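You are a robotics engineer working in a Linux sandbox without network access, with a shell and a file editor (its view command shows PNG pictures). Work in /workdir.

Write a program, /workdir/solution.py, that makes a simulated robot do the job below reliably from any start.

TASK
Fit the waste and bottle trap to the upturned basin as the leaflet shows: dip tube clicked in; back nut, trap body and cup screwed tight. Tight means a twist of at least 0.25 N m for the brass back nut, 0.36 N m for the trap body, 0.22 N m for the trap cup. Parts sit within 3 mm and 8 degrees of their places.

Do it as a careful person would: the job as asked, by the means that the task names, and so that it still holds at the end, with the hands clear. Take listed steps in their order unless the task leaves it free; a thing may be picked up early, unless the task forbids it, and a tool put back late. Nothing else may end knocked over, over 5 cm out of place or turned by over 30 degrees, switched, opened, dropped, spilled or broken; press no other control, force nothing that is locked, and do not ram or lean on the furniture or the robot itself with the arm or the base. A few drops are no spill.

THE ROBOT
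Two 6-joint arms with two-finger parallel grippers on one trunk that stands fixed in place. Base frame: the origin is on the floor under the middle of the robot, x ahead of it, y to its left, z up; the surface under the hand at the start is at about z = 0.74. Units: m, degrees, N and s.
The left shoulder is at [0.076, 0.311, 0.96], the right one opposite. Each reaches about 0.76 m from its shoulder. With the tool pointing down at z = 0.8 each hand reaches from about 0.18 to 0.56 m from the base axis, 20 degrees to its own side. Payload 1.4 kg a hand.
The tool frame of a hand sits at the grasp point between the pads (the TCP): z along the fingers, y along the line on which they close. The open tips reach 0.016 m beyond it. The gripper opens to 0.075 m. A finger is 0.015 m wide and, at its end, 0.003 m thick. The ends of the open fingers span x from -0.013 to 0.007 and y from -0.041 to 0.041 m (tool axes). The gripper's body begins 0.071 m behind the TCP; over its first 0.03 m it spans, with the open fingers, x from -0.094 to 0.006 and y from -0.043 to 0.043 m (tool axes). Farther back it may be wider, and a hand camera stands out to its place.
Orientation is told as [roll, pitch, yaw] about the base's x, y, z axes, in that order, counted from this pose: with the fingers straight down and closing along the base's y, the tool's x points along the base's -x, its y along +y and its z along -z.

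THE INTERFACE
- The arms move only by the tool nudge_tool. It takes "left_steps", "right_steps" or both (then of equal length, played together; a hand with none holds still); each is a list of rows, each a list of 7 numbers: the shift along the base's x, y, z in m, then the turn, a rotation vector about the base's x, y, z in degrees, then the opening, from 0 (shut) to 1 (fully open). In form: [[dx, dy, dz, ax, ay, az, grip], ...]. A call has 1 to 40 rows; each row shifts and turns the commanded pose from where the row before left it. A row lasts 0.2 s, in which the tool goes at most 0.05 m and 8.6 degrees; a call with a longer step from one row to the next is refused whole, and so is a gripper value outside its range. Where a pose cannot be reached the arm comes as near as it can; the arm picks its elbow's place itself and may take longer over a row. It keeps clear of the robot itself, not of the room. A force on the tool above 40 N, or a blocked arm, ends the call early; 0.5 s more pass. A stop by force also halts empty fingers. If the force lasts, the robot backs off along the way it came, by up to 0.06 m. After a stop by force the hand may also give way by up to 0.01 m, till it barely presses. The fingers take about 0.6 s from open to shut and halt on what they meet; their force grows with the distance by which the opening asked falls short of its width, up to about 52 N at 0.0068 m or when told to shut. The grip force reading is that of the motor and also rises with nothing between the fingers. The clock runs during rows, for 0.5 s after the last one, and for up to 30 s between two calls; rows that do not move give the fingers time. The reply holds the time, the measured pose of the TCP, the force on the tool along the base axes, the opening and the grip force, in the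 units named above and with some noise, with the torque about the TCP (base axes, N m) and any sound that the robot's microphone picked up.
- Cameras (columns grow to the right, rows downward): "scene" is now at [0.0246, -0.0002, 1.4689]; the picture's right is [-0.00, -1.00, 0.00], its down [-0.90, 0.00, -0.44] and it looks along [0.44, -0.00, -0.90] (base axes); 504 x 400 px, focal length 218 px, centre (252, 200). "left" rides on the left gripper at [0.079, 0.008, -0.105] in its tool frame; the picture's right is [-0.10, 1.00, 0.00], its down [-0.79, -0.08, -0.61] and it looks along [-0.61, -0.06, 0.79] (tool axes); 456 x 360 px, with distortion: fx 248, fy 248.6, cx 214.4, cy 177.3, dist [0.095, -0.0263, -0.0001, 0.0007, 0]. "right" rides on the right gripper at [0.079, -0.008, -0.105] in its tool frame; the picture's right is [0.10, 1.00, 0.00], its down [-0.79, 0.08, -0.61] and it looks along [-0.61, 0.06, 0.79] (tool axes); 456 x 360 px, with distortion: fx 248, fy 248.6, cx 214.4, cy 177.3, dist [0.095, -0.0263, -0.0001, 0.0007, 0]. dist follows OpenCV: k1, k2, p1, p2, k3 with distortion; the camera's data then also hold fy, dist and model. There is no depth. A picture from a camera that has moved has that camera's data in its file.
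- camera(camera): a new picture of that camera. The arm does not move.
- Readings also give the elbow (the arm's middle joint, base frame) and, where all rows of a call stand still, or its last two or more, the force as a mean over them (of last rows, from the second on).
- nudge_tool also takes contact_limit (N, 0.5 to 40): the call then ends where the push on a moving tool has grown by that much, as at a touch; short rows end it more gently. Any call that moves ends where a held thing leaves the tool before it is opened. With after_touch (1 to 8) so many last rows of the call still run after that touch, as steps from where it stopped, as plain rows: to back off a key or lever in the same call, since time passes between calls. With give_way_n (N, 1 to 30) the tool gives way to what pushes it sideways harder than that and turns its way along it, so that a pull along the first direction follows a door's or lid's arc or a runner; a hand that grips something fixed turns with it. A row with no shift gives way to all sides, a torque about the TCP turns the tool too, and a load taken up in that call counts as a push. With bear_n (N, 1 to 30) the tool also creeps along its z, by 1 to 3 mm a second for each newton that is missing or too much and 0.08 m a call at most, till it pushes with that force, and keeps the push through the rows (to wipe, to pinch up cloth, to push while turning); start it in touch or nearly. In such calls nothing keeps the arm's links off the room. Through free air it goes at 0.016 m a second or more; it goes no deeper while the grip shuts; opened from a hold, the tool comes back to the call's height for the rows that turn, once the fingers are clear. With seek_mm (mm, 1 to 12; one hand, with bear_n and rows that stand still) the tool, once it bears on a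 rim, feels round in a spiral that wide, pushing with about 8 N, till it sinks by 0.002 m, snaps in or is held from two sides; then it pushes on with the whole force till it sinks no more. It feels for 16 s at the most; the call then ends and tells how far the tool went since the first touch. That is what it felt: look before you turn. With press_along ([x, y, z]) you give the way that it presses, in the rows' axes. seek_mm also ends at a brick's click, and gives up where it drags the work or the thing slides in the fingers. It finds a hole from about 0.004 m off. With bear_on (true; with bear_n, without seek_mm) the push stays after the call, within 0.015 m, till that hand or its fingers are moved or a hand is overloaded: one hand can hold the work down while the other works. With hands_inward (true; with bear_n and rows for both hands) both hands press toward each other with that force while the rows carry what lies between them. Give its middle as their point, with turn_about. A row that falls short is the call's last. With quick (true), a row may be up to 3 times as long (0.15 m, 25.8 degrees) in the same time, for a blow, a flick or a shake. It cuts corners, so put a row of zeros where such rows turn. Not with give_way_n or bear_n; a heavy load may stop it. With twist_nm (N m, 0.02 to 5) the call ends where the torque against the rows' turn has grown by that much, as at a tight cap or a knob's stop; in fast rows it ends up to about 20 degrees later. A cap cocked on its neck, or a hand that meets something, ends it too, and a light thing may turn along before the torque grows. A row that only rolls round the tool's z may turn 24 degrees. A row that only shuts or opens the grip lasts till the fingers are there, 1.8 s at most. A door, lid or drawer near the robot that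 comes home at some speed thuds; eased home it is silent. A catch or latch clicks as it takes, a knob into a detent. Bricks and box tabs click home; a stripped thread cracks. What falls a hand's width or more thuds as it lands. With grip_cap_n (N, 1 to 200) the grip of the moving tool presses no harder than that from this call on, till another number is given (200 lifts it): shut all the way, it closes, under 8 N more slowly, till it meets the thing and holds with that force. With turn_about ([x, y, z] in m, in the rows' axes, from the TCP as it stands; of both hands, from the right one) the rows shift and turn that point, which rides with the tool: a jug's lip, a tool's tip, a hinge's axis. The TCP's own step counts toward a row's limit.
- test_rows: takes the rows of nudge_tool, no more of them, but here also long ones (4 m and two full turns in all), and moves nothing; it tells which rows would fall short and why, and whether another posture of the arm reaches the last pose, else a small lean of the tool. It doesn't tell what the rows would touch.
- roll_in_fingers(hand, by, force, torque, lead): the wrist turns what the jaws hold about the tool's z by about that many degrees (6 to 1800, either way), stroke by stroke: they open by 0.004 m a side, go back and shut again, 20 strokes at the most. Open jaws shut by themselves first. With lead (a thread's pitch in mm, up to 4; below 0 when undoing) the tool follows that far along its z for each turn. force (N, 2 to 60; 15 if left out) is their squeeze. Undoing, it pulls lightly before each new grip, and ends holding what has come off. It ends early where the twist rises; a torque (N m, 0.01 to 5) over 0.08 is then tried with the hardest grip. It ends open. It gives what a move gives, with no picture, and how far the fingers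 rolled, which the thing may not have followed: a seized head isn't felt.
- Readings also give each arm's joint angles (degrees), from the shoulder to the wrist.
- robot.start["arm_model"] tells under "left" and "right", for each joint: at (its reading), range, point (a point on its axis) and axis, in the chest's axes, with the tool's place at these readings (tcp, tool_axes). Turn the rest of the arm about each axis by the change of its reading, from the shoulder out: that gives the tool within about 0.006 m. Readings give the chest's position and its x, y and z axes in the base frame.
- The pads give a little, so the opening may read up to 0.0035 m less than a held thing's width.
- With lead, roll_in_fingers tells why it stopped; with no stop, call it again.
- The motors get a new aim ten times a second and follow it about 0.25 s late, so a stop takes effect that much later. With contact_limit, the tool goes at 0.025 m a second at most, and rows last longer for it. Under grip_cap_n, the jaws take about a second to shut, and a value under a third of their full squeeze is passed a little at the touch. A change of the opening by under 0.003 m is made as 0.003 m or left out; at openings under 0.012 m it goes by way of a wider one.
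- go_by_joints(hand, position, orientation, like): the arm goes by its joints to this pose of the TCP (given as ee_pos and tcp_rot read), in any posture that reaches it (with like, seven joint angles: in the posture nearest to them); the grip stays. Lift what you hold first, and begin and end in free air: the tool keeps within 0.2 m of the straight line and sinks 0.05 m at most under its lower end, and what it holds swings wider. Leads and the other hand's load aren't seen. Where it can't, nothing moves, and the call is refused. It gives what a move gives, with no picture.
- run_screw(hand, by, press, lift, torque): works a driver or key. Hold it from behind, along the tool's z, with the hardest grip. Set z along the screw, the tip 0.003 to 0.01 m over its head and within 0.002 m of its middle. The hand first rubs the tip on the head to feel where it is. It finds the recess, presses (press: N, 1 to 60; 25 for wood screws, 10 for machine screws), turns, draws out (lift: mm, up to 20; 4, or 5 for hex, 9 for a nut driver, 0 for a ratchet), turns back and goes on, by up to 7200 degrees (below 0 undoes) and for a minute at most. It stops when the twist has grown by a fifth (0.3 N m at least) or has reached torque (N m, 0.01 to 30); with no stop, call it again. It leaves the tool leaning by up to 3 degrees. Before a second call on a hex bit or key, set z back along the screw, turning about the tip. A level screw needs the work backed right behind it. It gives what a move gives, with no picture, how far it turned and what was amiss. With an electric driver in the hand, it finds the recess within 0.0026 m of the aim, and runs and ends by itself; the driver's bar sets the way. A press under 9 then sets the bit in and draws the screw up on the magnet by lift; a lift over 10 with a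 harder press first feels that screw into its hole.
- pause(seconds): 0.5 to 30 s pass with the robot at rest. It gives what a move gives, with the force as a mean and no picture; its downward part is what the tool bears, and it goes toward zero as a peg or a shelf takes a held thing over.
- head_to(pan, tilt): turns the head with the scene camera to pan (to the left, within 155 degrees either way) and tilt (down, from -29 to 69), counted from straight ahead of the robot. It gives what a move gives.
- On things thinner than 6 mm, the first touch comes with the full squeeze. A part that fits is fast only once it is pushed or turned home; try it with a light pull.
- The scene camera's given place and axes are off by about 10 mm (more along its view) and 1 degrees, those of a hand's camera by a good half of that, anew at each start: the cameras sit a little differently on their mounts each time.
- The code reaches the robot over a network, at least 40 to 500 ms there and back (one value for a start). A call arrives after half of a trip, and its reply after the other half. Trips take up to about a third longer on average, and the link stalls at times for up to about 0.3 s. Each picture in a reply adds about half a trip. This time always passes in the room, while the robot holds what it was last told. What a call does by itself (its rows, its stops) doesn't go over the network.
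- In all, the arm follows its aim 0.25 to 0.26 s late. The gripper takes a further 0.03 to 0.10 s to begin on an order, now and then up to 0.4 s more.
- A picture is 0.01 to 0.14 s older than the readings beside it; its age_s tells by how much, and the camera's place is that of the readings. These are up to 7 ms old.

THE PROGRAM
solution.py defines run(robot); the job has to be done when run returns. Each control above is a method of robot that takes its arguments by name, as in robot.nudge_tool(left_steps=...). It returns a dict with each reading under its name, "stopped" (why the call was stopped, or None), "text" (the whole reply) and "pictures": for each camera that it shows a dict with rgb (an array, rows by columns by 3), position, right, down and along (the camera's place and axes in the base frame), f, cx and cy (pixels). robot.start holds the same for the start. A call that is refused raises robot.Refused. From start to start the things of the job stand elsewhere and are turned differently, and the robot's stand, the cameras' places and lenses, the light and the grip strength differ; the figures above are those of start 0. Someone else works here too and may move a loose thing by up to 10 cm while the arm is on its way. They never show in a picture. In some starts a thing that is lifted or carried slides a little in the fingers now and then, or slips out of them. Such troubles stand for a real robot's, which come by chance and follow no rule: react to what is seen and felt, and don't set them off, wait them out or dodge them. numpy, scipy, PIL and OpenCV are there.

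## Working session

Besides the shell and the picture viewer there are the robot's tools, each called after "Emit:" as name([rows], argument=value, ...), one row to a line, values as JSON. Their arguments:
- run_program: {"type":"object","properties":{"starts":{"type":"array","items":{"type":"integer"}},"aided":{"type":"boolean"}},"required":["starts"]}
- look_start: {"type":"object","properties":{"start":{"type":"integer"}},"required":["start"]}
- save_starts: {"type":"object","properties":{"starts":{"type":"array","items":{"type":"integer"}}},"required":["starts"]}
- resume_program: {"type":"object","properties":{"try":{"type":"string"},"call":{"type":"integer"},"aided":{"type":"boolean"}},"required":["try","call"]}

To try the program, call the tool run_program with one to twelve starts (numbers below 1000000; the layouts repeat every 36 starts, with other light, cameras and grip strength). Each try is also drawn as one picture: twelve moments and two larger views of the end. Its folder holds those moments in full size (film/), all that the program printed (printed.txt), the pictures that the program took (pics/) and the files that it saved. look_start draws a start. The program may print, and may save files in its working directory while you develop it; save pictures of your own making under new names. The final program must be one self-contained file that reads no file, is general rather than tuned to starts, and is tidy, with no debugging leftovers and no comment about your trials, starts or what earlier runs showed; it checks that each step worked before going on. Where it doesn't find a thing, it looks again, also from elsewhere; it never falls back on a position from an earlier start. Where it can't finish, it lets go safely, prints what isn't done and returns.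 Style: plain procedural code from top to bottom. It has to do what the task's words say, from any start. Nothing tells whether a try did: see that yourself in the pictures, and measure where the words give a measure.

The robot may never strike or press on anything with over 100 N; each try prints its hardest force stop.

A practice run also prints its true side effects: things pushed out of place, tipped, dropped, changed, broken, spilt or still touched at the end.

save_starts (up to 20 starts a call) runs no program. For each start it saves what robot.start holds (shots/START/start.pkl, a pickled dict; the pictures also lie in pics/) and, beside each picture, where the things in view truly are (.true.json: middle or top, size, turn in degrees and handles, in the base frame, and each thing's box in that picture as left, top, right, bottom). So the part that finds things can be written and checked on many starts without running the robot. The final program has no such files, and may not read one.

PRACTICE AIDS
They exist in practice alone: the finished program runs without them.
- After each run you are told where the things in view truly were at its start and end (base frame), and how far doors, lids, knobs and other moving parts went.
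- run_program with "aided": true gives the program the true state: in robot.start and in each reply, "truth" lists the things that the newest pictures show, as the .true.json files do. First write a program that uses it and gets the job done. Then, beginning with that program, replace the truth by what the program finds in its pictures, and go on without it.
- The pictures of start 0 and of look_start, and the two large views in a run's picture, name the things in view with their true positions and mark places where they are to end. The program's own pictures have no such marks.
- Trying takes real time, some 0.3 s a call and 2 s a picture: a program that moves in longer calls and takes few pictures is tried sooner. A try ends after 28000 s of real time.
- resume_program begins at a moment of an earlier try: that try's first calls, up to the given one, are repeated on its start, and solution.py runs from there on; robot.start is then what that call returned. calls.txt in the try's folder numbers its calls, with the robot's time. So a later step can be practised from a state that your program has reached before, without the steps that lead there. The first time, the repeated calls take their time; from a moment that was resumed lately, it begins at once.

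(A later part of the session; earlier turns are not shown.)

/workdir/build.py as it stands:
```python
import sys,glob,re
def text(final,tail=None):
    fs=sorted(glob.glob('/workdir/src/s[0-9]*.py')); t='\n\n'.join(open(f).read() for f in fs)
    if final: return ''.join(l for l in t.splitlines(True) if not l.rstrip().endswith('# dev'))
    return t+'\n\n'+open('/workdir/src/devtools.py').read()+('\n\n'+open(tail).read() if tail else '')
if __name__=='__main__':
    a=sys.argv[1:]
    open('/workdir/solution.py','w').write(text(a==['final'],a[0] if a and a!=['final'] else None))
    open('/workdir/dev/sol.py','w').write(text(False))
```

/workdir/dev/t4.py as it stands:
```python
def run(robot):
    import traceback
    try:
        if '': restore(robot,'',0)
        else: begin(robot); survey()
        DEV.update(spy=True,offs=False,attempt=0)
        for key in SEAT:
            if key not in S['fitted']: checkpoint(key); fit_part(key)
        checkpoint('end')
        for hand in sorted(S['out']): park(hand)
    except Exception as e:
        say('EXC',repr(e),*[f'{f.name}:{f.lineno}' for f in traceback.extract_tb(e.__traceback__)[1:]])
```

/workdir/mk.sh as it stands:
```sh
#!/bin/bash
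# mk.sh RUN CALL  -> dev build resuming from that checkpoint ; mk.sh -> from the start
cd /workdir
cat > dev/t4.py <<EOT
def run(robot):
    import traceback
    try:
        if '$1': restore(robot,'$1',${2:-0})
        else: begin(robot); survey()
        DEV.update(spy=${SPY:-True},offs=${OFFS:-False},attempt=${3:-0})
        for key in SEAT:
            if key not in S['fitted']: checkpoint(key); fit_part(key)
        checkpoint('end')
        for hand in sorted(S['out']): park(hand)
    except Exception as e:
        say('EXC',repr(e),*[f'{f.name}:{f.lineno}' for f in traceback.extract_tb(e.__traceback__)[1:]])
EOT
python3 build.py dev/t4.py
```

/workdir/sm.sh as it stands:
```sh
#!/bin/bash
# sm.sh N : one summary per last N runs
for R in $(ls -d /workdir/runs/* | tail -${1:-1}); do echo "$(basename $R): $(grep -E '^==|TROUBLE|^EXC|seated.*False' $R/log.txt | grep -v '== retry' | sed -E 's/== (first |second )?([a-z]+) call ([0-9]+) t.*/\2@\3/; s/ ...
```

```bash
cd /workdir; cat src/s9_run.py src/devtools.py
```

```text
# ---------------------------------------------------------------- the job

def begin(robot):
    S.clear()
    S.update({'robot': robot, 'reply': robot.start, 'out': set(SIDE), 'sent': {}, 'lead': {}, 'grip': {}, 'mount': {},
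              'told mount': {}, 'errors': {hand: 0 * ERROR_SCALE for hand in SIDE}, 'head shift': np.zeros(3),
              'sightings': [], 'visit': 0, 'touched': 0, 'surveyed': False, 'things': {}, 'held': {}, 'fitted': [],
              'foot': None, 'lost at': None, 'board': (UP * 0.5, np.eye(3)),
              'clutter': [(np.zeros(GRID.shape[:2]), WASTE_TOP)]})
    for hand in SIDE:
        view, (p, R) = make_view(robot.start['pictures'][hand]), read_pose(hand)
        S['sent'][hand], S['lead'][hand], S['grip'][hand] = (p, R), np.zeros(6), 1.0
        S['told mount'][hand] = (view['eye'] - p) @ R, view['axes'] @ R
        S['mount'][hand] = find_mount(hand, [view])


def stand_back(key):
    """Get the hands off the work. A part that is not on its thread stays in the fingers."""
    for hand in sorted(S['out']):
        if hand not in S['held']:
            set_grip(hand, max(0.068, width(hand)))
        elif S['foot']:
            let_go(hand, 0)
        X = in_room(load_points(hand), *pose(hand))
        top = np.where(apart(X, on_axis(0)) < 0.06, TOP[key] + HEIGHT[kind(key)] * (hand not in S['held']), TABLE + 0.03)
        lift(hand, max(0.005, (top + 0.02 - X[:, 2]).max()))


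def set_on(hand, key):
    if key in THREAD_START:
        start_thread(hand, key)
    elif key == 'red':
        lay_red(hand)
    elif key == 'tube':
        click_tube(hand)
    elif key == 'blue':
        seat_blue(hand)
    else:
        slide_on(hand, key)


def try_part(key, attempt):
    """One attempt at a part, from wherever the last one left it. True once it is seen in its place."""
    if attempt:
        stand_back(key)
    for hand in list(S['held']):
        check_held(hand)
        if not sits_firmly(hand) or attempt % 4 == 0:
            set_aside(hand)
    dropped_on = attempt and not S['held'] and key not in S['things'] and apart(S['lost at'], on_axis(0)) < 0.03
    if dropped_on and key in THREAD_START and sits_at(key, THREAD_START[key]):
        S['foot'] = THREAD_START[key]
    elif dropped_on and key not in ('tube', *THREAD_START) and sits_at(key, SEAT[key]):
        return True
    if not S['foot']:
        set_on(next(iter(S['held']), None) or take(key), key)
    if key in THREAD_START:
        screw(key)
    if sits_at(key, SEAT[key]):
        return True
    S['things'].pop(key, None)
    S['foot'], S['lost at'] = None, on_axis(SEAT[key])
    return False


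def fit_part(key):
    S.update(misses=0, failed=[], higher=0.0)
    for attempt in range(12):
        attempt += DEV.pop('attempt', 0)  # dev
        try:
            if try_part(key, attempt):
                S['fitted'].append(key)
                S['foot'] = None
                return
        except RuntimeError as trouble:
            say(' TROUBLE', trouble)  # dev
            checkpoint('retry ' + key)  # dev
            if 'was not found' in str(trouble):
                raise
    raise RuntimeError(f'the {key} could not be fitted')


def clear_hands(key):
    """Let go of whatever is still held, and take the arms away."""
    for step in (lambda: stand_back(key), lambda: [set_aside(hand) for hand in list(S['held'])]):
        try:
            step()
        except RuntimeError as trouble:
            print(f'While letting go: {trouble}.')
    for hand in sorted(S['out']):
        park(hand)


def run(robot):
    begin(robot)
    try:
        survey()
        for key in SEAT:
            fit_part(key)
        print('All parts are fitted; the nut, the trap body and the cup are tight.')
    except (RuntimeError, robot.Refused) as trouble:
        left = [key for key in SEAT if key not in S['fitted']]
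        print(f'Stopped: {trouble}. Not fitted: {", ".join(left)}.')
        clear_hands(left[0])
    for hand in sorted(S['out']):
        park(hand)
import pickle,os,time
np.set_printoptions(precision=4,suppress=True,linewidth=170)
DEV=dict(n=0,calls=0,quiet=False,truth=[])
SH={'upturned steel basin':'basin','brass back nut':'nut','grey overflow collar':'collar','trap body':'body','grey dip tube':'tube','trap cup':'cup','white plastic washer':'white','small red washer':'red','blue sealing ring':'blue','thick rubber washer':'rubber','washer board':'board'}
def say(*a):
    if DEV['quiet']=='print': print(*a)
    elif not DEV['quiet']:
        with open('log.txt','a') as f: print(*a,file=f)
def mm(v): return '['+' '.join('%.1f'%x for x in np.ravel(v)*1e3)+']'
STD=('stops so far','t:','left_','right_','chest','head pan','left joints','right joints')
def note(r):
    if DEV.get('dump'):
        with open('replies.pkl','ab') as f: pickle.dump(({h:(S['sent'][h],joints(h),r[h+'_contact_force'],r[h+'_wrist_torque']) for h in SIDE},r['stopped']),f)
    DEV['calls']+=1; x=' | '.join(l for l in r['text'].split('\n') if l and not l.startswith(STD))
    if x not in('','done','ok'): say('   !! c%d'%DEV['calls'],x.replace('; the commanded pose is now the measured one','').replace('the torque grew by the amount asked','twist')[:200])
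def keep_picture(view,reply):
    DEV['n']+=1; DEV['calls']+=1; view['n']=DEV['n']; h=view.get('hand','scene')
    if 'truth' in reply: DEV['truth']=reply['truth']
    pickle.dump(dict(pic=reply['pictures'][h],truth=reply.get('truth'),tag='',hand=h,q=view.get('q'),width=width(h) if h in SIDE else 0,state={k:S.get(k) for k in('mount','errors','things','held','board','axis','fitted')}),open('v%03d.pkl'%DEV['n'],'wb'))
def show_fit(view,name,fit):
    if DEV['quiet']: return
    with open('fits.pkl','ab') as f: pickle.dump((view['n'],name,fit['c'],fit['A'],fit['match'],*fit['dbg']),f)
def tr(name,near=None):
    c=[t for t in DEV['truth'] if SH.get(t['name'])==name]
    if near is not None: c.sort(key=lambda t:np.linalg.norm(np.array(t['centre'])-near))
    return c[0] if c else None
def true_rel(name,z):
    b=tr('basin')
    if b is None: return ''
    t=tr(name,np.r_[b['centre'][:2],z])
    return '' if t is None else '{%s t%d y%d}'%(' '.join('%.0f'%x for x in (np.array(t['centre'])-np.array(b['centre'])*[1,1,0])*1e3),t['tilt'],t['yaw'])
def checkpoint(tag):
    say('== %s call %d t%.0f'%(tag,DEV['calls'],S['reply']['t'])); pickle.dump(({k:v for k,v in S.items() if k!='robot'},dict(DEV)),open('state_%d.pkl'%DEV['calls'],'wb'))
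def restore(robot,run,call):
    import glob
    s,d=pickle.load(open(sorted(glob.glob('/workdir/runs/%s*/state_%d.pkl'%(run,call)))[-1],'rb')); S.update(s,robot=robot); S.setdefault('failed',[]); S.setdefault('sent',{h:forward(h,q) for h,q in S.get('aim',{}).items()}); DEV.update(d,n=0)
def load_view(run,n):
    import glob
    d=pickle.load(open(sorted(glob.glob('/workdir/runs/%s*/v%03d.pkl'%(run,n)))[-1],'rb')); S.update({k:v for k,v in d['state'].items() if v is not None}); DEV['truth']=d['truth'] or []
    v=dict(make_view(d['pic']),n=n,rgb=d['pic']['rgb'])
    return v if d['hand']=='scene' else mask_hand(placed(dict(v,hand=d['hand'],q=d['q'])),d['width'])
def true_off(key):
    name=kind(key)
    if key not in S['things']: return ''
    c,A=S['things'][key]; m=middle_of(name,c,A)+A[:,0]*dict(collar=0.0115,body=0.0145).get(name,0); t=tr(name,m)
    return '' if t is None else '{off %s y%d/%d}'%(' '.join('%.0f'%x for x in (m-t['centre'])*1e3),t['yaw'],yaw_of(A[:,2 if is_lying(A) else 0]))
def spy(hand,tag,name=None):
    if not DEV['truth'] or not DEV.get('spy'): return
    look(hand); name=name or kind(S['held'][hand][0]); z=held_pose(hand)[0][2] if hand in S['held'] else 0.87
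    say('    spy',DEV['n'],tag,true_rel(name,z),'foot %.1f'%(z*1e3))
def dump(name,x):
    if not DEV['quiet']:
        with open(name+'.pkl','ab') as f: pickle.dump(x,f)
def undump(run,name):
    import glob
    out=[]
    for fn in sorted(glob.glob('/workdir/runs/%s*/%s.pkl'%(run,name))):
        with open(fn,'rb') as f:
            while True:
                try: out.append(pickle.load(f))
                except EOFError: break
    return out
```

```bash
cd /workdir; cat src/s7_fit.py
```

```text
# ---------------------------------------------------------------- fitting

SHOULDER_TOP = 0.856  # where the waste's wide thread begins
THREAD_START = dict(nut=0.8545, body=0.8685, cup=0.93)
PITCH = 0.0024
TIGHT = dict(nut=0.25, body=0.36, cup=0.22)
TWIST_AIM = dict(nut=0.5, body=0.6, cup=0.42)


def sight_stack(view, span):
    """Find the waste's axis again: by its bore, or by the last part that is screwed to it."""
    key = next((key for key in ('body', 'nut') if key in S['fitted']), None)
    if not key:
        return sight_waste(view, span)
    (c, A), close, middle = S['things'][key], span < CLOSE, HEIGHT[key] * 0.8
    poses = [(c, A @ yawed(yaw)) for yaw in ((0,) if span < 0.05 else (0, -20, 20))]
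    others = [(SHAPE[kind(k)], *S['things'][k]) for k in ['waste', *S['fitted']] if k not in (key, 'tube')]
    fit = locate(view, key, poses, span, (0.015, [1.5, 1.5, 5], 0.0007 if close else 0.006), others,
                 SHAPE['trap' if 'tube' in S['fitted'] else key])
    found = fit['match'] > 0.35 and fit['seen'] > 30
    if found:
        trust = 0 if close else (fit['match'] + 0.3) * min(1, fit['seen'] / 80)
        note_axis(view, fit['c'] + fit['A'][:, 2] * middle, SEAT[key] + middle, trust, fit['A'][:, 2])
        S['things'][key] = S['things'][key][0], yawed(yaw_of(fit['A'][:, 0]))
    say('  stack', view['n'], '%.2f %d' % (fit['match'], fit['seen']), mm(S['things'][key][0] - c), 'raw', mm(fit['c'] - c), 'lean %.1f' % lean_of(fit['A'][:, 2]))  # dev
    return found


def find_stack_again(hand):
    say(' find stack again')  # dev
    for reach, side in ((0.26, 0), (0.26, 50), (0.3, -50)):
        view = look_at(hand, S['things']['waste'][0], reach, side, 30)
        if view and sight_stack(without_load(view), 0.12):
            return
    raise RuntimeError('the waste was not found again')


def without_load(view):
    if view['hand'] not in S['held']:
        return view
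    _, c, A = S['held'][view['hand']]
    covered = shadow(view, held_shape(view['hand']), view['p'] + view['R'] @ c, view['R'] @ A)
    return dict(view, free=view['free'] * (1 - cv2.dilate(covered, np.ones((5, 5)))))


def viewpoint(hand, heading):
    """A pose close over the stack from which the camera sees its top past the held part."""
    key, c, A = S['held'][hand]
    shifts = np.stack(combine(np.arange(-0.07, 0.021, 0.01), np.arange(-0.06, 0.061, 0.015), np.arange(0.024, 0.07, 0.01)), 1)
    p, R = tool_over((c, A), on_axis(TOP[key]) + shifts @ yawed(heading).T, heading)
    R, spokes = np.tile(R, (len(p), 1, 1)), yawed(np.arange(0, 360, 30))[..., 0]
    rims = [(0.029, 0.93), (0.029, 0.9)] if 'body' in S['fitted'] else [(0.017, WASTE_TOP)]
    target = (np.vstack([on_axis(z) + r * spokes for r, z in rims]) - p[:, None]) @ R[0]
    eye, axes = S['mount'][hand]
    sight_lines = eye + (target - eye)[..., None, :] * np.linspace(0.3, 0.98, 50)[:, None]
    hidden = distance(held_shape(hand), c, A, sight_lines).min(-1) < 0.002
    v = (target - eye) @ axes.T
    hidden |= (v[..., 1] / v[..., 2] < -0.62) | (abs(target[..., 1]) > width(hand) / 2) & (v[..., 1] / v[..., 2] > -0.15)
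    slant = lean_of(unit(target.mean(1) - eye) @ R[0].T)
    cost = 20 * hidden.mean(1) + 30 * np.linalg.norm(shifts, axis=1) + 0.15 * (slant - 52).clip(0)
    best = (cost + posture_cost(hand, p, R, (0,))).argmin()
    say('    viewpoint', mm(shifts[best]), 'hidden %.2f slant %.0f' % (hidden[best].mean(), slant[best])) if key in ('body', 'tube', 'blue', 'cup') else None  # dev
    return p[best], R[best]


def insist_on_grasp(hand):
    if not sits_firmly(hand):
        raise RuntimeError(f'the {S["held"][hand][0]} has slid in the fingers')


def aim(hand):
    """Hold the part over the stack and see both in one picture. Gives the heading at which to set it on."""
    for _ in range(5):
        before = S['things']['waste'][0]
        heading = bearing(hand, before) + HEADING
        move_to(hand, *viewpoint(hand, heading))
        view = look(hand)
        tipped = check_held(hand, view)
        insist_on_grasp(hand)
        if not sight_stack(without_load(view), 0.025):
            find_stack_again(hand)
        elif apart(before, S['things']['waste'][0]) < 0.008 and tipped < 8:
            return heading
    raise RuntimeError('the waste does not stay where it is seen')


def tips_below(hand):
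    """How far the fingertips reach below the foot of the part they hold."""
    tips = in_room(finger_points(width(hand)), *pose(hand))[:, 2].min()
    return max(0, held_pose(hand)[0][2] - tips)


def over_axis(hand, heading, height, inward=0.0):
    """The tool pose and the point at which the held part's foot is on the axis at this height.

    After a miss it is a little nearer or farther: that is what a picture tells least well.
    """
    inward += (0, -0.002, 0.002, 0, -0.0035, 0.0035)[S['misses'] % 6]
    foot = on_axis(height) - inward * yawed(heading)[:, 0]
    return *tool_over(S['held'][hand][1:], foot, heading), foot


def look_closely(hand):
    """With the part right over the stack, one picture tells best how the two stand to each other."""
    view = look(hand)
    say('    truly', true_rel(kind(S['held'][hand][0]), held_pose(hand)[0][2])) if DEV['truth'] else None  # dev
    check_held(hand, view)
    sight_stack(without_load(view), 0.007)


def line_up(hand, heading, height, straight=0.0, inward=0.0):
    p, R, foot = over_axis(hand, heading, height, inward)
    come_to(hand, p, R, foot, straight, 0.6 * stroke(hand, p + UP * 0.009, R, foot, max(0, straight - 0.009)), 0.0025)
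    for _ in range(2):
        look_closely(hand)
        insist_on_grasp(hand)
        p, R, foot = over_axis(hand, heading, height, inward)
        off = np.linalg.norm(held_pose(hand)[0] - foot)
        come_to(hand, p, R, foot, straight, S['line']['bias'], 0.0008)
        if off < 0.004:
            break
    spy(hand, 'lined')  # dev


def missed(how):
    S['misses'] += 1
    raise RuntimeError(how)


def lower(hand, depth, degrees=10):
    """Carry the held part down the axis; where it does not go, take it back up."""
    spiral(hand, degrees, depth)
    say('    lowered, held up %.1f w %.1f' % (held_up_by(hand) * 1e3, width(hand) * 1e3)) if held_up_by(hand) > 0.002 else None  # dev
    if held_up_by(hand) > 0.0035:
        missed(f'the {S["held"][hand][0]} does not go down')


def round_out(hand, depth):
    """Lower a ring that is pressed oval, gently, till what it goes over has made it round."""
    steps = int(depth / 0.005) + 1
    for _ in range(steps):
        lower(hand, depth / steps, 2)
    if width(hand) < 0.054:
        missed(f'the {S["held"][hand][0]} did not go over')


def slide_on(hand, key):
    """Washers and the collar are carried all the way down: dropped, they would jam."""
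    name = kind(key)
    heading, under = aim(hand), tips_below(hand)
    line_up(hand, heading, WASTE_TOP + under + 0.003)
    (round_out if name in SQUEEZED else lower)(hand, under + 0.012)
    lower(hand, WASTE_TOP - 0.009 - SHOULDER_TOP + 0.007)
    if check_held(hand) > 10:
        missed(f'the {key} caught on the waste')
    spiral(hand, 10, max(0, held_pose(hand)[0][2] - tips_below(hand) - on_axis(SEAT[key] + 0.001)[2]))
    spy(hand, 'down')  # dev
    let_go(hand, 0.07)


def lay_red(hand):
    """The red washer is laid on the waste's top, then pushed to the middle with the fingers."""
    heading = aim(hand)
    _, c, A = S['held'][hand]
    tilt = np.degrees(np.arctan2(-A[0, 2], -A[2, 2]))
    line_up(hand, heading, WASTE_TOP + tips_below(hand) + 0.004)
    spiral(hand, 0, 0.0035)
    let_go(hand, 0.01)
    centre_red(hand, tilt)


def centre_red(hand, tilt):
    S['grip'][hand], foot = 1.0, on_axis(SEAT['red'])
    spy(hand, 'red', 'red')  # dev
    for side in (1, -1):
        headings = bearing(hand, foot) + side * np.arange(45, 0, -5)
        p, R = pinch_pose('red', foot, headings, tilt, -0.007)
        best = (posture_cost(hand, p, R, (0, 0.03)).clip(0, 99) + np.arange(len(p)) / 2).argmin()
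        go(hand, p[best] + UP * 0.03, R[best])
        come_to(hand, p[best], R[best], foot, 0.01, 0.6 * stroke(hand, p[best] + UP * 0.014, R[best], foot), 0.0015)
        set_grip(hand, 0, 6, 12)
        say('    pinched %.1f' % (width(hand) * 1e3))  # dev
        set_grip(hand, OPEN)
        lift(hand, 0.03)


def click_tube(hand):
    line_up(hand, aim(hand), SEAT['tube'] + 0.013, 0.042)
    lower(hand, 0.01)
    set_grip(hand, 0, 35)
    for force in (14, 20, 26, 32):
        spiral(hand, 0, 0.001, force)
        say('    push', force, S['reply'][hand + '_contact_force'], '%.1f' % (held_up_by(hand) * 1e3), mm(held_pose(hand)[0] - on_axis(SEAT['tube'])))  # dev
        if 'snap' in S['heard'] or 'click' in S['heard']:
            spiral(hand, 0, -0.002)
            return let_go(hand, 0.05)
    spiral(hand, 0, -0.002)
    missed('the tube did not click in')


def seat_blue(hand):
    """The blue ring goes over the tube, which makes it round, and then over the body's upper thread.

    It would fall out of the fingers if it were taken off the tube again, so all further strokes are short.
    """
    heading, under = aim(hand), tips_below(hand)
    line_up(hand, heading, TOP['blue'] + under + 0.003)
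    round_out(hand, under + 0.016)
    set_grip(hand, SQUEEZED['blue'], 45)
    for misses in range(12):
        S['misses'] = misses
        look_closely(hand)
        height = TOP['tube'] + np.clip(tips_below(hand) + 0.001, 0.004, 0.008)
        come_to(hand, *over_axis(hand, heading, height, 0.001), 0, S['line']['bias'], 0.0008, 0.2)
        spy(hand, 'lined')  # dev
        spiral(hand, 12, height - SEAT['blue'] - 0.002)
        spy(hand, 'blue %.1f' % (held_up_by(hand) * 1e3))  # dev
        if held_up_by(hand) < 0.004 and check_held(hand) < 8:
            return let_go(hand, 0.06)
        spiral(hand, -12, SEAT['blue'] + 0.002 - height)
    raise RuntimeError('the blue ring does not go over the thread')


def start_thread(hand, key):
    """Set a threaded part on its thread and turn it, pressing, till a light pull does not lift it."""
    heading = aim(hand)
    height = WASTE_TOP + 0.003 if key != 'cup' else THREAD_START[key] + 0.004
    line_up(hand, heading, height, 0.01 * (key == 'cup'))
    spiral(hand, 12, height - THREAD_START[key] + 0.001, 2)
    spy(hand, 'on %.1f' % (held_up_by(hand) * 1e3))  # dev
    line, turns = S['line'], np.arange(5, 66, 5)
    free = np.min([ease(hand, *helix(line['p'], line['R'], line['axis'], -turns, rise)) for rise in (0, 0.04)], 0) > 5
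    spiral(hand, 5 * max(2, np.cumprod(free).sum()), 0.0005, 5)
    spy(hand, 'turned')  # dev
    down, pull = held_pose(hand)[0][2], 0.011 + max(0, held_up_by(hand))
    spiral(hand, 0, -pull)
    check_held(hand)
    say('    pulled up %.1f of %.1f' % ((held_pose(hand)[0][2] - down) * 1e3, pull * 1e3))  # dev
    if held_pose(hand)[0][2] - down > 0.0065:
        missed(f'the {key} did not catch its thread')
    S['foot'] = THREAD_START[key] - 0.0005
    spiral(hand, 0, pull - 0.002)
    let_go(hand, 0.04)
    S['things'][key] = on_axis(S['foot']), yawed(yaw_of(S['things'][key][1][:, 0]))


def screwing_posture(key):
    """The hand and tilt that give long strokes round the axis, with the first and the last heading."""
    foot, found = on_axis(SEAT[key]), []
    for hand in SIDE:
        headings = bearing(hand, foot) + np.arange(85, -86, -5)
        for tilt in range(5, 56, 5):
            p, R = pinch_pose(key, foot, headings, tilt, TIPS[key][0])
            good = np.min([ease(hand, p + UP * rise, R) for rise in (0, 0.045)], 0) > 5
            good &= room(hand, solve(hand, p, R), hand_points(OPEN), [key, 'waste', *S['fitted']])[0] > 0.012
            first, last = 17 - np.cumprod(good[17::-1]).sum() + 1, 17 + np.cumprod(good[17:]).sum() - 1
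            span = headings[first] - headings[last]
            if span >= 75:
                cost = (150 - min(span, 150)) / 12 + ((tilt - 15) / 10) ** 2 + 2 * (hand not in S['out'])
                degrees = (120 if span >= 135 else 60) if key == 'nut' else min(120, span - 20)
                end = (headings[first] + headings[last] - degrees) / 2 + min(5, (span - degrees) / 2 - 2)
                found.append((cost, hand, tilt, end + degrees, end))
    if not found:
        raise RuntimeError(f'no hand can turn the {key}')
    say(' screwing', key, '%.1f %s tilt %d from %d to %d' % min(found))  # dev
    return min(found)[1:]


def sight_screwed(view, key, close):
    """Follow a part that is on its thread: where its axis is, and how it is turned."""
    c, A = S['things'][key]
    poses = [(on_axis(S['foot']), A @ yawed(yaw)) for yaw in ((0, -15, 15) if SYMMETRY[key] else (0,))]
    fit = locate(view, key, poses, 0.012 if close else 0.025, (0.006, [1, 1, 6], 0.001 if close else 0.005), stack())
    say('    sight', view['n'], '%.2f' % fit['match'], mm(fit['c'] - c), 'z %.1f' % (S['foot'] * 1e3), true_rel(key, c[2])) if DEV.get('offs') or fit['match'] < 0.45 or np.linalg.norm(fit['c'] - c) > 0.0025 else None  # dev
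    if fit['match'] > 0.3:
        middle = middle_of(key, fit['c'], fit['A'])
        note_axis(view, middle, S['foot'] + HEIGHT[key] / 2, 0 if close else fit['match'] + 0.3)
        S['things'][key] = on_axis(S['foot']), yawed(yaw_of(fit['A'][:, 0]))
    return fit['match'] > 0.3


def regrasp(hand, key, tilt, heading, bias):
    """Come down round a part on the axis and shut the fingers on it; higher, if they meet its wider foot."""
    for _ in range(5):
        c = S['things'][key][0]
        p, R = pinch_pose(key, c, heading, tilt, TIPS[key][0] + 0.001 + S['higher'])
        come_to(hand, p, R, c, HEIGHT[key] - TIPS[key][0], bias, 0.0018)
        bias = S['line']['bias']
        if not sight_screwed(look(hand), key, True):
            lift(hand, 0.05)
            find_stack_again(hand)
            S['things'][key] = on_axis(S['foot']), S['things'][key][1]
        elif np.linalg.norm((S['things'][key][0] - c) * [1, 1, 1.5]) < 0.003:
            S['line'].update(axis=S['things'][key][0], p=p + S['things'][key][0] - c)
            if close_on(hand, key, ACROSS[key]):
                return bias
            S['higher'] = min(S['higher'] + 0.001, 0.003)
    raise RuntimeError(f'the fingers keep missing the {key}')


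def tighten(hand, key, free):
    """Inch on while the twist rises. free is what it reads on the running thread."""
    set_grip(hand, 0, 45)
    twists = []
    for step in range(12):
        spiral(hand, 2.5, 0)
        twists.append(twist(hand) - free)
        if twists[-1] > TWIST_AIM[key] or step >= 5 and twists[-1] < 0.15:
            break
    say('    twist', 'free %.2f' % free, *['%.2f' % t for t in twists])  # dev
    return twists[-1] > 1.4 * TIGHT[key]


def turn_on(hand, key, last, free, press):
    """Turn a held part as far as that heading, in stages so that the basin is not dragged round. True once it is tight."""
    while (left := wrap(heading_of(S['line']['R']) - last)) > 3:
        degrees = left / np.ceil(left / 21)
        through = spiral(hand, degrees, PITCH * degrees / 360, press, twist_nm=0.3, rest=0)
        usual = np.median(free[-12:]) if len(free) > 2 else 0.12
        if through and twist(hand) < usual + 0.15:
            free.append(twist(hand))
        elif tighten(hand, key, usual):
            return True
        elif not through:
            break
    return False


def screw(key):
    hand, tilt, first, last = screwing_posture(key)
    S['grip'][hand], bias, free, turned = opening_for(ACROSS[key]) / OPEN, None, [], 0
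    while turned < 6 * 360:
        c, A = S['things'][key]
        heading = first - ((first + 10 - yaw_of(A[:, 0]) - 30) % 60 - 10) * (key == 'nut')
        p, R = pinch_pose(key, c, heading, tilt, TIPS[key][0])
        if bias is None:
            move_to(hand, p + UP * 0.04, R)
            sight_screwed(look(hand), key, False)
            p, R = pinch_pose(key, S['things'][key][0], heading, tilt, TIPS[key][0])
            bias = 0.6 * stroke(hand, p + UP * 0.015, R, c)
        else:
            back = np.linspace(0, 1, 16)[1:]
            follow(hand, solve(hand, *helix(*pose(hand), c, back * (heading - heading_of(pose(hand)[1])), (back * 0.08).clip(0, 0.02))), rest=0)
        bias = regrasp(hand, key, tilt, heading, bias)
        c, A = held_pose(hand)
        began = heading_of(pose(hand)[1])
        tight = turn_on(hand, key, last, free, 3 * (turned == 0))
        degrees = wrap(began - heading_of(pose(hand)[1]))
        turned += max(degrees, 20)
        let_go(hand, 0)
        S['foot'] = max(SEAT[key], S['foot'] - PITCH * degrees / 360)
        S['things'][key] = on_axis(S['foot']), yawed(yaw_of(A[:, 0]) - degrees)
        if tight:
            say('  tight after %d z %.1f' % (turned, c[2] * 1e3), 'free', np.percentile(free or [0], [5, 50, 95]).round(2), 'higher', S['higher'])  # dev
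            return lift(hand, 0.05)
    S['foot'], S['lost at'] = None, S['things'].pop(key)[0]
    raise RuntimeError(f'the {key} does not come tight')


def sits_at(key, level):
    """Look whether a part sits straight on the axis with its foot at this height."""
    name = kind(key)
    for hand, side in zip(sorted(S['out']) * 3, (50, -45, 0)):
        view = look_at(hand, on_axis(level + HEIGHT[name]), 0.15, side, 50)
        if not view:
            continue
        poses = [(on_axis(level), yawed(yaw)) for yaw in range(0, SYMMETRY[name] or 1, 15)]
        fit = locate(view, name, poses, 0.012, (0.008, 5, 0.006), stack())
        covered = cv2.dilate(shadow(view, SHAPE[name], fit['c'], fit['A']), np.ones((3, 3))) * (name in LOOSE[2:])
        c = fit['c']
        if key != 'cup' and sight_stack(dict(view, free=view['free'] * (1 - covered)), 0.015):
            c = placed(view)['p'] + placed(view)['R'] @ view['R'].T @ (c - view['p'])
        off = c - on_axis(level)
        good = fit['match'] > 0.3 and colour_fits(view, name, fit) and abs(off[2]) < 0.004 and lean_of(fit['A'][:, 2]) < 8
        say(' seated', key, view['n'], good, '%.2f' % fit['match'], mm(off), 'lean %.1f' % lean_of(fit['A'][:, 2]), true_rel(name, level), fit.get('dbg2') if not good else '')  # dev
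        if good:
            S['things'][key] = on_axis(level), yawed(yaw_of(fit['A'][:, 0]))
            return True
    return False
```

```bash
cd /workdir; cp -r src src_bak11; ./mk.sh
```

```text
(no output)
```

Emit:
run_program(starts=[6,2,4,0], aided=true)

```text
start 6: the program ran to its end; ended at 912 s after 361 calls; force stops 3, the hardest at 40 N; side effects: none; picture: runs/072_start6/film.png
truly, at the start (base frame, m): upturned steel basin middle [0.48, 0.14, 0.806], turned -90.0 degrees; thick rubber washer middle [0.38, 0.56, 0.757], turned -95.0 degrees; grey overflow collar middle [0.351, -0.111, 0.75], turned 96.0 degrees; thick rubber washer middle [0.365, 0.381, 0.757], turned -95.0 degrees; white plastic washer middle [0.373, 0.47, 0.755], turned -95.0 degrees; blue sealing ring middle [0.469, 0.512, 0.756], turned -95.0 degrees; brass back nut middle [0.285, -0.263, 0.745], turned -91.0 degrees; trap body middle [0.613, -0.094, 0.766], turned -144.0 degrees; grey dip tube middle [0.421, -0.046, 0.756], turned -7.0 degrees; trap cup middle [0.462, -0.157, 0.764], turned 136.0 degrees; blue taped plastic pipe middle [0.418, -0.465, 0.792], turned -90.0 degrees; red taped copper pipe middle [0.418, -0.515, 0.792], turned -90.0 degrees; long copper pipe middle [0.482, -0.465, 0.804], turned -90.0 degrees; long plastic pipe middle [0.482, -0.515, 0.804], turned -90.0 degrees; grey blanking plug middle [0.418, -0.565, 0.769], turned -90.0 degrees; pipe stand middle [0.45, -0.54, 0.753], turned -90.0 degrees
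truly, at the end (base frame, m): upturned steel basin middle [0.48, 0.14, 0.806], turned -90.0 degrees; grey overflow collar middle [0.474, 0.15, 0.826], turned 118.0 degrees; white plastic washer middle [0.48, 0.14, 0.843], turned -174.0 degrees; small red washer middle [0.46, 0.413, 0.755], turned -95.0 degrees; blue sealing ring middle [0.469, 0.512, 0.756], turned -95.0 degrees; brass back nut middle [0.256, -0.253, 0.745], turned -68.0 degrees; trap body middle [0.613, -0.094, 0.766], turned -144.0 degrees; grey dip tube middle [0.421, -0.046, 0.756], turned -7.0 degrees; trap cup middle [0.476, -0.218, 0.764], turned 133.0 degrees; washer board middle [0.419, 0.466, 0.747], turned -95.0 degrees; trap leaflet middle [0.755, 0.35, 0.873], turned -95.0 degrees; red taped copper pipe middle [0.418, -0.515, 0.792], turned -90.0 degrees; blue taped plastic pipe middle [0.418, -0.465, 0.792], turned -90.0 degrees; grey blanking plug middle [0.418, -0.565, 0.769], turned -90.0 degrees; long plastic pipe middle [0.482, -0.515, 0.804], turned -90.0 degrees; long copper pipe middle [0.482, -0.465, 0.804], turned -90.0 degrees

start 2: the program ran to its end; ended at 1834 s after 675 calls; force stops 0; side effects: none; picture: runs/072_start2/film.png
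truly, at the start (base frame, m): upturned steel basin middle [0.48, -0.015, 0.806], turned -5.0 degrees; thick rubber washer middle [0.465, 0.395, 0.757], turned -65.0 degrees; grey overflow collar middle [0.761, -0.215, 0.75], turned 129.0 degrees; thick rubber washer middle [0.54, 0.231, 0.757], turned -65.0 degrees; white plastic washer middle [0.502, 0.313, 0.755], turned -65.0 degrees; blue sealing ring middle [0.565, 0.397, 0.756], turned -65.0 degrees; brass back nut middle [0.443, -0.452, 0.745], turned 179.0 degrees; trap body middle [0.536, -0.242, 0.766], turned 36.0 degrees; grey dip tube middle [0.696, -0.076, 0.756], turned -94.0 degrees; trap cup middle [0.548, -0.47, 0.764], turned -141.0 degrees; blue taped plastic pipe middle [0.518, -0.615, 0.792], turned -90.0 degrees; washer board middle [0.544, 0.332, 0.747], turned -65.0 degrees; long copper pipe middle [0.582, -0.615, 0.804], turned -90.0 degrees; long plastic pipe middle [0.582, -0.665, 0.804], turned -90.0 degrees; pipe stand middle [0.55, -0.69, 0.753], turned -90.0 degrees
truly, at the end (base frame, m): upturned steel basin middle [0.463, -0.018, 0.806], turned -12.0 degrees; thick rubber washer middle [0.462, -0.018, 0.839], turned -79.0 degrees; grey overflow collar middle [0.452, -0.013, 0.826], turned 146.0 degrees; thick rubber washer middle [0.463, -0.018, 0.813], turned -80.0 degrees; white plastic washer middle [0.463, -0.019, 0.843], turned -93.0 degrees; small red washer middle [0.462, -0.019, 0.87], turned -44.0 degrees; brass back nut middle [0.463, -0.018, 0.85], turned -119.0 degrees; trap body middle [0.456, -0.031, 0.895], turned -119.0 degrees; grey dip tube middle [0.719, -0.026, 0.756], turned -94.0 degrees; trap cup middle [0.548, -0.47, 0.764], turned -141.0 degrees

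start 4: the program ran to its end; ended at 3519 s after 1306 calls; force stops 0; side effects: none; picture: runs/072_start4/film.png
truly, at the start (base frame, m): upturned steel basin middle [0.62, -0.152, 0.806], turned -14.0 degrees; thick rubber washer middle [0.351, 0.461, 0.757], turned -115.0 degrees; grey overflow collar middle [0.351, -0.443, 0.75], turned 47.0 degrees; thick rubber washer middle [0.273, 0.298, 0.757], turned -115.0 degrees; white plastic washer middle [0.312, 0.38, 0.755], turned -115.0 degrees; small red washer middle [0.373, 0.295, 0.755], turned -115.0 degrees; blue sealing ring middle [0.416, 0.385, 0.756], turned -115.0 degrees; brass back nut middle [0.257, -0.334, 0.745], turned 80.0 degrees; trap body middle [0.506, -0.396, 0.766], turned 105.0 degrees; grey dip tube middle [0.372, -0.111, 0.756], turned 60.0 degrees; trap cup middle [0.234, -0.114, 0.764], turned 76.0 degrees; washer board middle [0.353, 0.36, 0.747], turned -115.0 degrees; blue taped plastic pipe middle [0.368, -0.565, 0.792], turned -90.0 degrees; long copper pipe middle [0.432, -0.565, 0.804], turned -90.0 degrees; trap leaflet middle [0.646, 0.316, 0.873], turned -89.0 degrees; red taped copper pipe middle [0.368, -0.615, 0.792], turned -90.0 degrees
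truly, at the end (base frame, m): upturned steel basin middle [0.614, -0.154, 0.806], turned -16.0 degrees; grey overflow collar middle [0.622, -0.144, 0.826], turned 51.0 degrees; brass back nut middle [0.614, -0.154, 0.85], turned 106.0 degrees; trap body middle [0.617, -0.14, 0.895], turned 79.0 degrees; grey dip tube middle [0.614, -0.154, 0.916], turned 124.0 degrees; trap cup middle [0.247, -0.13, 0.764], turned 74.0 degrees; washer board middle [0.353, 0.36, 0.747], turned -115.0 degrees; blue taped plastic pipe middle [0.368, -0.565, 0.792], turned -90.0 degrees; red taped copper pipe middle [0.368, -0.615, 0.792], turned -90.0 degrees; long copper pipe middle [0.432, -0.565, 0.804], turned -90.0 degrees; grey blanking plug middle [0.368, -0.665, 0.769], turned -90.0 degrees; long plastic pipe middle [0.432, -0.615, 0.804], turned -90.0 degrees; pipe stand middle [0.4, -0.64, 0.753], turned -90.0 degrees; red taped plastic pipe middle [0.432, -0.665, 0.786], turned -90.0 degrees
truly, parts that move: brown mailer right inner wall turns from 90 (shut) to 0 (open) degrees: 0 at the start, 0 to 0 on the way, 0 at the end

start 0: the program ran to its end; ended at 785 s after 293 calls; force stops 0; side effects: none; picture: runs/072_start0/film.png
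truly, at the start (base frame, m): upturned steel basin middle [0.422, 0.043, 0.806], turned -89.0 degrees; thick rubber washer middle [0.347, 0.449, 0.757], turned -87.0 degrees; grey overflow collar middle [0.349, -0.194, 0.75], turned 37.0 degrees; thick rubber washer middle [0.356, 0.269, 0.757], turned -87.0 degrees; white plastic washer middle [0.351, 0.359, 0.755], turned -87.0 degrees; small red washer middle [0.446, 0.313, 0.755], turned -87.0 degrees; blue sealing ring middle [0.441, 0.413, 0.756], turned -87.0 degrees; brass back nut middle [0.208, -0.005, 0.745], turned -32.0 degrees; trap body middle [0.466, -0.178, 0.766], turned -84.0 degrees; grey dip tube middle [0.359, -0.393, 0.756], turned -20.0 degrees; trap cup middle [0.473, -0.427, 0.764], turned -47.0 degrees; washer board middle [0.397, 0.361, 0.747], turned -87.0 degrees
truly, at the end (base frame, m): upturned steel basin middle [0.422, 0.043, 0.806], turned -89.0 degrees; grey overflow collar middle [0.429, 0.052, 0.826], turned 55.0 degrees; white plastic washer middle [0.422, 0.043, 0.843], turned 166.0 degrees; small red washer middle [0.446, 0.313, 0.755], turned -87.0 degrees; blue sealing ring middle [0.441, 0.413, 0.756], turned -87.0 degrees; brass back nut middle [0.208, -0.005, 0.745], turned -32.0 degrees; trap body middle [0.466, -0.178, 0.766], turned -84.0 degrees; grey dip tube middle [0.359, -0.393, 0.756], turned -20.0 degrees; trap cup middle [0.473, -0.427, 0.764], turned -47.0 degrees; long copper pipe middle [0.432, -0.565, 0.804], turned -90.0 degrees; long plastic pipe middle [0.432, -0.615, 0.804], turned -90.0 degrees; blue taped plastic pipe middle [0.368, -0.565, 0.792], turned -90.0 degrees; pipe set leaflet middle [0.689, -0.62, 0.873], turned -90.0 degrees;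 pipe stand middle [0.4, -0.64, 0.753], turned -90.0 degrees; washer board middle [0.397, 0.361, 0.747], turned -87.0 degrees
```

```bash
cd /workdir; ./sm.sh 4
```

```text
072_start0: rubber@33 collar@63 rubber@89 white@117 nut@143 3x<hand does not get down to the nut> <nut was not found> EXC RuntimeError('the nut was not found') fit_part:2120 try_part:2105 take:1625 reach_over:1543 find_again:1666 
072_start2: rubber@31 collar@62 2x<collar does not go down> rubber@116 white@146 nut@171 red@342 body@387 tube@590 <fingers missed the tube> 4x<hand does not get down to the tube> 7x<tube is out of reach> EXC RuntimeError('the tube could not be fitted') fit_part:2129 
072_start4: rubber@32 <first rubber caught on the waste> 6x<first rubber does not go down> collar@196 <unseated> rubber@224 white@269 <white slipped out of the fingers> nut@321 3x<hand does not get down to the nut> red@652 body@697 2x<body did not catch its thread> tube@987 blue@1034 <blue did not go over> <blue slipped out of the fingers> 3x<unseated> <blue slipped out of the fingers> 3x<unseated> <blue slipped out of the fingers> 3x<unseated> <blue slipped out of the fingers> 3x<unseated> <blue slipped out of the fingers> 3x
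072_start6: rubber@38 collar@68 rubber@98 <second rubber does not go down> white@154 nut@181 <hand does not get down to the nut> <left arm is held up> <nut was not found> EXC RuntimeError('the nut was not found') fit_part:2120 try_part:2105 take:1625 reach_over:1543 find_again:1666 
```

```bash
cd /workdir; cat src/s1_arm.py
```

```text
"""Fits the waste and the bottle trap to the upturned basin, in the leaflet's order."""
import cv2
import numpy as np
from scipy.optimize import least_squares
from scipy.spatial.transform import Rotation

UP = np.array([0.0, 0.0, 1.0])
TABLE = 0.74
OPEN = 0.075
SIDE = {'left': 1.0, 'right': -1.0}
S = {}  # what is known of the robot and the table


# ---------------------------------------------------------------- geometry

def unit(v):
    return v / np.linalg.norm(v, axis=-1, keepdims=True).clip(1e-12)


def turn(v):
    v = np.asarray(v, float)
    return Rotation.from_rotvec(v.reshape(-1, 3)).as_matrix().reshape(v.shape + (3,))


def turn_of(R):
    return Rotation.from_matrix(R).as_rotvec()


def yawed(degrees):
    a = np.radians(np.asarray(degrees, float))
    c, s, zero = np.cos(a), np.sin(a), np.zeros_like(a)
    return np.stack([c, -s, zero, s, c, zero, zero, zero, zero + 1], -1).reshape(a.shape + (3, 3))


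def yaw_of(v):
    return np.degrees(np.arctan2(v[..., 1], v[..., 0]))


def lean_of(v):
    """Degrees between a direction and the vertical."""
    return np.degrees(np.arccos(abs(v[..., 2]).clip(0, 1)))


def wrap(degrees):
    return (degrees + 180) % 360 - 180


def apply(R, v):
    return (R @ np.asarray(v)[..., None])[..., 0]


def apart(a, b):
    """Distance as seen from above."""
    return np.linalg.norm((a - b)[..., :2], axis=-1)


def at_height(p, z):
    return p * [1, 1, 0] + np.asarray(z)[..., None] * UP


def combine(*values):
    """Every combination of the given values, as one flat array for each."""
    return [grid.ravel() for grid in np.meshgrid(*[np.asarray(v, float) for v in values])]


# ---------------------------------------------------------------- arm model

DOWN_POSE = np.diag([-1.0, 1.0, -1.0])
SHOULDER = {hand: np.array([0.06, 0.3 * side, 0.96]) for hand, side in SIDE.items()}
UPPER, FORE, FORE_BEND, WRIST = 0.264, np.hypot(0.245, 0.06), np.arctan2(0.06, 0.245), 0.074
ROLL_TO_TCP = np.array([0.044, 0.0, 0.1663])
Q_LOW = np.radians([-148, -88, 24, -88, 2, -118])
Q_HIGH = np.radians([173, 118, 175, 88, 178, 118])
# usual size of an arm's errors: joint zeros, tool offset, sag, and the pixels by which glare narrows the waste's bore
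ERROR_SCALE = np.r_[np.radians([0.7, 2.5, 2.5, 3, 1.5, 2]), [0.001] * 3, np.radians([1.5, 1, 1]), 0.25]


def tilted(heading, tilt):
    """Tool axes with the closing line level and the fingers leaning toward the heading."""
    return yawed(heading) @ turn(np.radians(np.asarray(tilt, float))[..., None] * [0, -1, 0]) @ DOWN_POSE


def heading_of(R):
    return wrap(yaw_of(R[..., 1]) - 90)


def bearing(hand, p):
    return yaw_of(p - SHOULDER[hand])


def arm_points(hand, q):
    """Elbow, wrist and the centre of the hand's joints. Joints: swing, shoulder, elbow, pitch, lean, roll."""
    swing, shoulder, elbow, wrist = np.moveaxis(q, -1, 0)[:4]
    fore, pitch = shoulder + elbow - np.pi / 2 - FORE_BEND, shoulder + elbow + wrist - np.pi
    out = 0.02 + np.cumsum([UPPER * np.sin(shoulder), FORE * np.cos(fore), -WRIST * np.sin(pitch)], 0)
    z = np.cumsum([UPPER * np.cos(shoulder), -FORE * np.sin(fore), -WRIST * np.cos(pitch)], 0)
    return SHOULDER[hand] + np.stack([out * np.cos(swing), out * np.sin(swing), z], -1)


def forward(hand, q):
    angles = np.stack([q[..., 0], q[..., 1:4].sum(-1) - np.pi, np.pi / 2 - q[..., 4]], -1)
    R = Rotation.from_euler('ZYX', angles.reshape(-1, 3)).as_matrix().reshape(angles.shape + (3,))
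    R = R @ yawed(-np.degrees(q[..., 5])) @ DOWN_POSE
    return arm_points(hand, q)[2] + R @ ROLL_TO_TCP, R


def inverse(hand, p, R):
    centre = p - R @ ROLL_TO_TCP - SHOULDER[hand]
    swing = yaw_of(centre)
    M = yawed(-swing) @ R @ DOWN_POSE
    pitch = np.arctan2(M[..., 0, 2], M[..., 2, 2])
    pitch = np.where(pitch > 2, pitch - 2 * np.pi, pitch)
    out = np.hypot(centre[..., 0], centre[..., 1]) - 0.02 + WRIST * np.sin(pitch)
    z = centre[..., 2] + WRIST * np.cos(pitch)
    bend = np.arccos(np.clip((out ** 2 + z ** 2 - UPPER ** 2 - FORE ** 2) / (2 * UPPER * FORE), -1, 1))
    shoulder = np.arctan2(out, z) - np.arctan2(FORE * np.sin(bend), UPPER + FORE * np.cos(bend))
    elbow = bend + FORE_BEND
    lean = np.pi / 2 + np.arcsin(np.clip(M[..., 1, 2], -1, 1))
    roll = -np.arctan2(M[..., 1, 0], M[..., 1, 1])
    return np.stack([np.radians(swing), shoulder, elbow, pitch + np.pi - shoulder - elbow, lean, roll], -1)


def margin(q):
    return np.degrees(np.minimum(q - Q_LOW, Q_HIGH - q).min(-1))


def joint_error(q, errors):
    """What the joints truly differ from their readings: zero offsets and sag under the arm's weight."""
    d = np.zeros_like(q) + errors[:6]
    d[..., 1] += errors[9] * np.sin(q[..., 1])
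    d[..., 2] += errors[10] * np.sin(q[..., 1] + q[..., 2] - FORE_BEND)
    d[..., 3] += errors[11] * np.sin(q[..., 1:4].sum(-1)) * np.sin(q[..., 4])
    return d


def true_pose(hand, q, errors=None):
    errors = S['errors'][hand] if errors is None else errors
    p, R = forward(hand, q + joint_error(q, errors))
    return p + R @ errors[6:9], R


def solve(hand, p, R):
    """Joint readings at which the tool truly has this pose."""
    errors = S['errors'][hand]
    q = inverse(hand, p - R @ errors[6:9], R)
    return q - joint_error(q - joint_error(q, errors), errors)


def read_pose(hand):
    R = Rotation.from_euler('xyz', S['reply'][hand + '_tcp_rot'], degrees=True).as_matrix() @ DOWN_POSE
    return np.array(S['reply'][hand + '_ee_pos'], float), R


def joints(hand):
    return inverse(hand, *read_pose(hand))


def pose(hand):
    return true_pose(hand, joints(hand))


def width(hand):
    return S['reply'][hand + '_grip_width']


def twist(hand):
    """Torque that resists a clockwise turn about the vertical through the tool."""
    return S['reply'][hand + '_wrist_torque'][2]


# ---------------------------------------------------------------- moving

SAG = np.radians([0, -0.21, -0.17, 0, 0, 0])
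FRICTION = np.radians([0.42, -0.08, 0.99, 0.86, 0.81, 0.69])
FRICTION_PER_METRE = np.radians([0, 3.66, 0, 0, 0, 0])
STIFFNESS = np.array([80, 80, 80, 10, 10, 10])  # N m per radian
LEAST_MOVE = np.radians([1.0, -1.2, 1.5, -1.5, 1.5, 1.5])


def send(hand, aims, rest=3, **options):
    """Play joint aims as rows of the tool, in whole tenths of a mm. False if the arm was stopped or fell short."""
    rows = []
    for aim in aims:
        (p0, R0), (p, R) = S['sent'][hand], forward(hand, aim)
        shift, rotation = p - p0, np.degrees(turn_of(R @ R0.T))
        n = int(max(np.linalg.norm(shift) / 0.049, np.linalg.norm(rotation) / 8.5)) + 1
        shift, rotation = np.round(shift / n, 4), np.round(rotation / n, 2)
        rows += [[*shift.tolist(), *rotation.tolist(), S['grip'][hand]]] * n
        S['sent'][hand] = p0 + n * shift, turn(np.radians(n * rotation)) @ R0
    rows += [[0, 0, 0, 0, 0, 0, S['grip'][hand]]] * rest
    S['heard'] = ''
    for first in range(0, len(rows), 40):
        reply = S['reply'] = S['robot'].nudge_tool(**{hand + '_steps': rows[first:first + 40]}, **options)
        note(reply)  # dev
        S['heard'] += reply['text']
        if reply['stopped'] or 'as far as the arm can' in reply['text']:
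            S['sent'][hand], S['lead'][hand] = read_pose(hand), np.zeros(6)
            if hand in S['held'] and 'left the tool' in reply['text']:
                check_held(hand)
            return False
    return True


def follow(hand, qs, bias=0.0, **options):
    """Go through joint postures, leading each joint by as much as friction makes it trail."""
    last, lead, aims = joints(hand), S['lead'][hand], []
    for q, extra in zip(qs, bias + 0 * qs):
        step = np.where(abs(q - last) > np.radians(0.04), q - last, 0)
        friction = FRICTION + FRICTION_PER_METRE * apart(arm_points(hand, q)[2], SHOULDER[hand])
        lead = np.where(step != 0, SAG + np.sign(step) * friction, lead)
        last = last + step
        aims.append(q + lead + extra)
    S['lead'][hand] = lead
    return send(hand, aims, **options)


def go(hand, p, R, step=0.01, **options):
    """Go in a straight line."""
    p0, R0 = pose(hand)
    v = turn_of(R @ R0.T)
    n = int(max(np.linalg.norm(p - p0) / step, np.degrees(np.linalg.norm(v)) / 6)) + 1
    u = np.arange(1, n + 1)[:, None] / n
    qs = solve(hand, p0 + u * (p - p0), turn(u * v) @ R0)
    return follow(hand, qs.clip(Q_LOW + 0.03, Q_HIGH - 0.03), **options)


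def lift(hand, height):
    p, R = pose(hand)
    return go(hand, p + UP * height, R)


def helix(p, R, axis, degrees, rises):
    """A pose turned about a vertical axis and raised."""
    Y = yawed(degrees)
    return axis + apply(Y, p - axis) + np.asarray(rises)[..., None] * UP, Y @ R


def stroke(hand, p, R, axis, straight=0.0, bias=0.0, size=1.0):
    """Rise and come down to a pose with a slight turn about a vertical axis, the last stretch straight.

    Every joint then ends a move of its own, so none sticks. Gives by how much the joints missed the pose.
    """
    rises = np.linspace(straight + 0.03 * size, 0, int(straight / 0.005) + 11)
    share = (rises - straight).clip(0) / (0.03 * size)
    for twirl in (15, 7, -7, 0):
        qs = solve(hand, *helix(p, R, axis, share * twirl * size, rises))
        if margin(qs).min() > 2:
            break
    span = qs[0] - solve(hand, p + UP * straight, R)
    way = np.sign(np.where(abs(span) > np.radians(0.3) * size, span, LEAST_MOVE))
    qs += share[:, None] * (way * np.maximum(abs(span), abs(LEAST_MOVE) * max(size, 0.5)) - span)
    up = qs[rises > min(pose(hand)[0][2] - p[2] + 0.004, rises[0] - 0.001)][::3][::-1]
    follow(hand, np.vstack([up, qs[:1], qs]).clip(Q_LOW + 0.03, Q_HIGH - 0.03), bias)
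    dump('strokes', (hand, qs[-1], qs[-1] - joints(hand), bias + 0 * span, span, straight, twirl, p - pose(hand)[0]))  # dev
    return qs[-1] - joints(hand)


def come_to(hand, p, R, axis, straight, bias, tolerance, size=1.0):
    """Stroke down to a pose till the hand is there, ready to go on along that axis. bias: how a like stroke missed.

    Gives how far off the hand has ended.
    """
    needs, blocked = [bias], 0
    for tries in range(8):
        bias = np.mean(needs, 0).clip(-0.025, 0.025)
        needs.append(bias + stroke(hand, p, R, axis, straight, bias, size))
        off = (pose(hand)[0] + pose(hand)[1] @ (R.T @ (axis - p)) - axis) * [1, 1, 0.6]
        say('    off', mm(off)) if np.linalg.norm(off) > tolerance and DEV.get('offs') else None  # dev
        blocked = blocked + 1 if off[2] > 0.004 else 0
        if np.linalg.norm(off) < tolerance + 0.00015 * tries or S['reply']['stopped'] or blocked == 3:
            break
    say('    OFF', mm(off), np.degrees(bias).round(1)) if np.linalg.norm(off) > tolerance + 0.00015 * tries else None  # dev
    S['line'] = dict(p=p, R=R, axis=axis, bias=np.mean(needs, 0).clip(-0.025, 0.025))
    return np.linalg.norm(off)


def spiral(hand, degrees, depth, force=0.0, **options):
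    """Go on clockwise about the axis and down it, leading the joints for a push straight down."""
    line, n = S['line'], int(max(abs(degrees) / 3.2, abs(depth) / 0.003, force / 3)) + 1
    u = np.arange(1, n + 1) / n
    p, R = helix(line['p'], line['R'], line['axis'], -degrees * u, -depth * u)
    qs = solve(hand, p, R).clip(Q_LOW + 0.02, Q_HIGH - 0.02)
    rise = (forward(hand, qs[:, None] + 1e-5 * np.eye(6))[0] - forward(hand, qs)[0][:, None])[..., 2] / 1e-5
    push = line.get('force', 0) + u * (force - line.get('force', 0))
    done = follow(hand, qs, line['bias'] - push[:, None] * rise / STIFFNESS, **options)
    line.update(zip('pR', (p[-1], R[-1]) if done else pose(hand)), force=force * done)
    S['touched'] += 1
    return done


def held_up_by(hand):
    """How far the hand is above where it was told to be."""
    return pose(hand)[0][2] - S['line']['p'][2]


def set_grip(hand, opening, force=200, rows=4):
    S['grip'][hand] = float(np.clip(opening / OPEN, 0, 1))
    send(hand, [], rest=rows, grip_cap_n=force)
    return width(hand)
```

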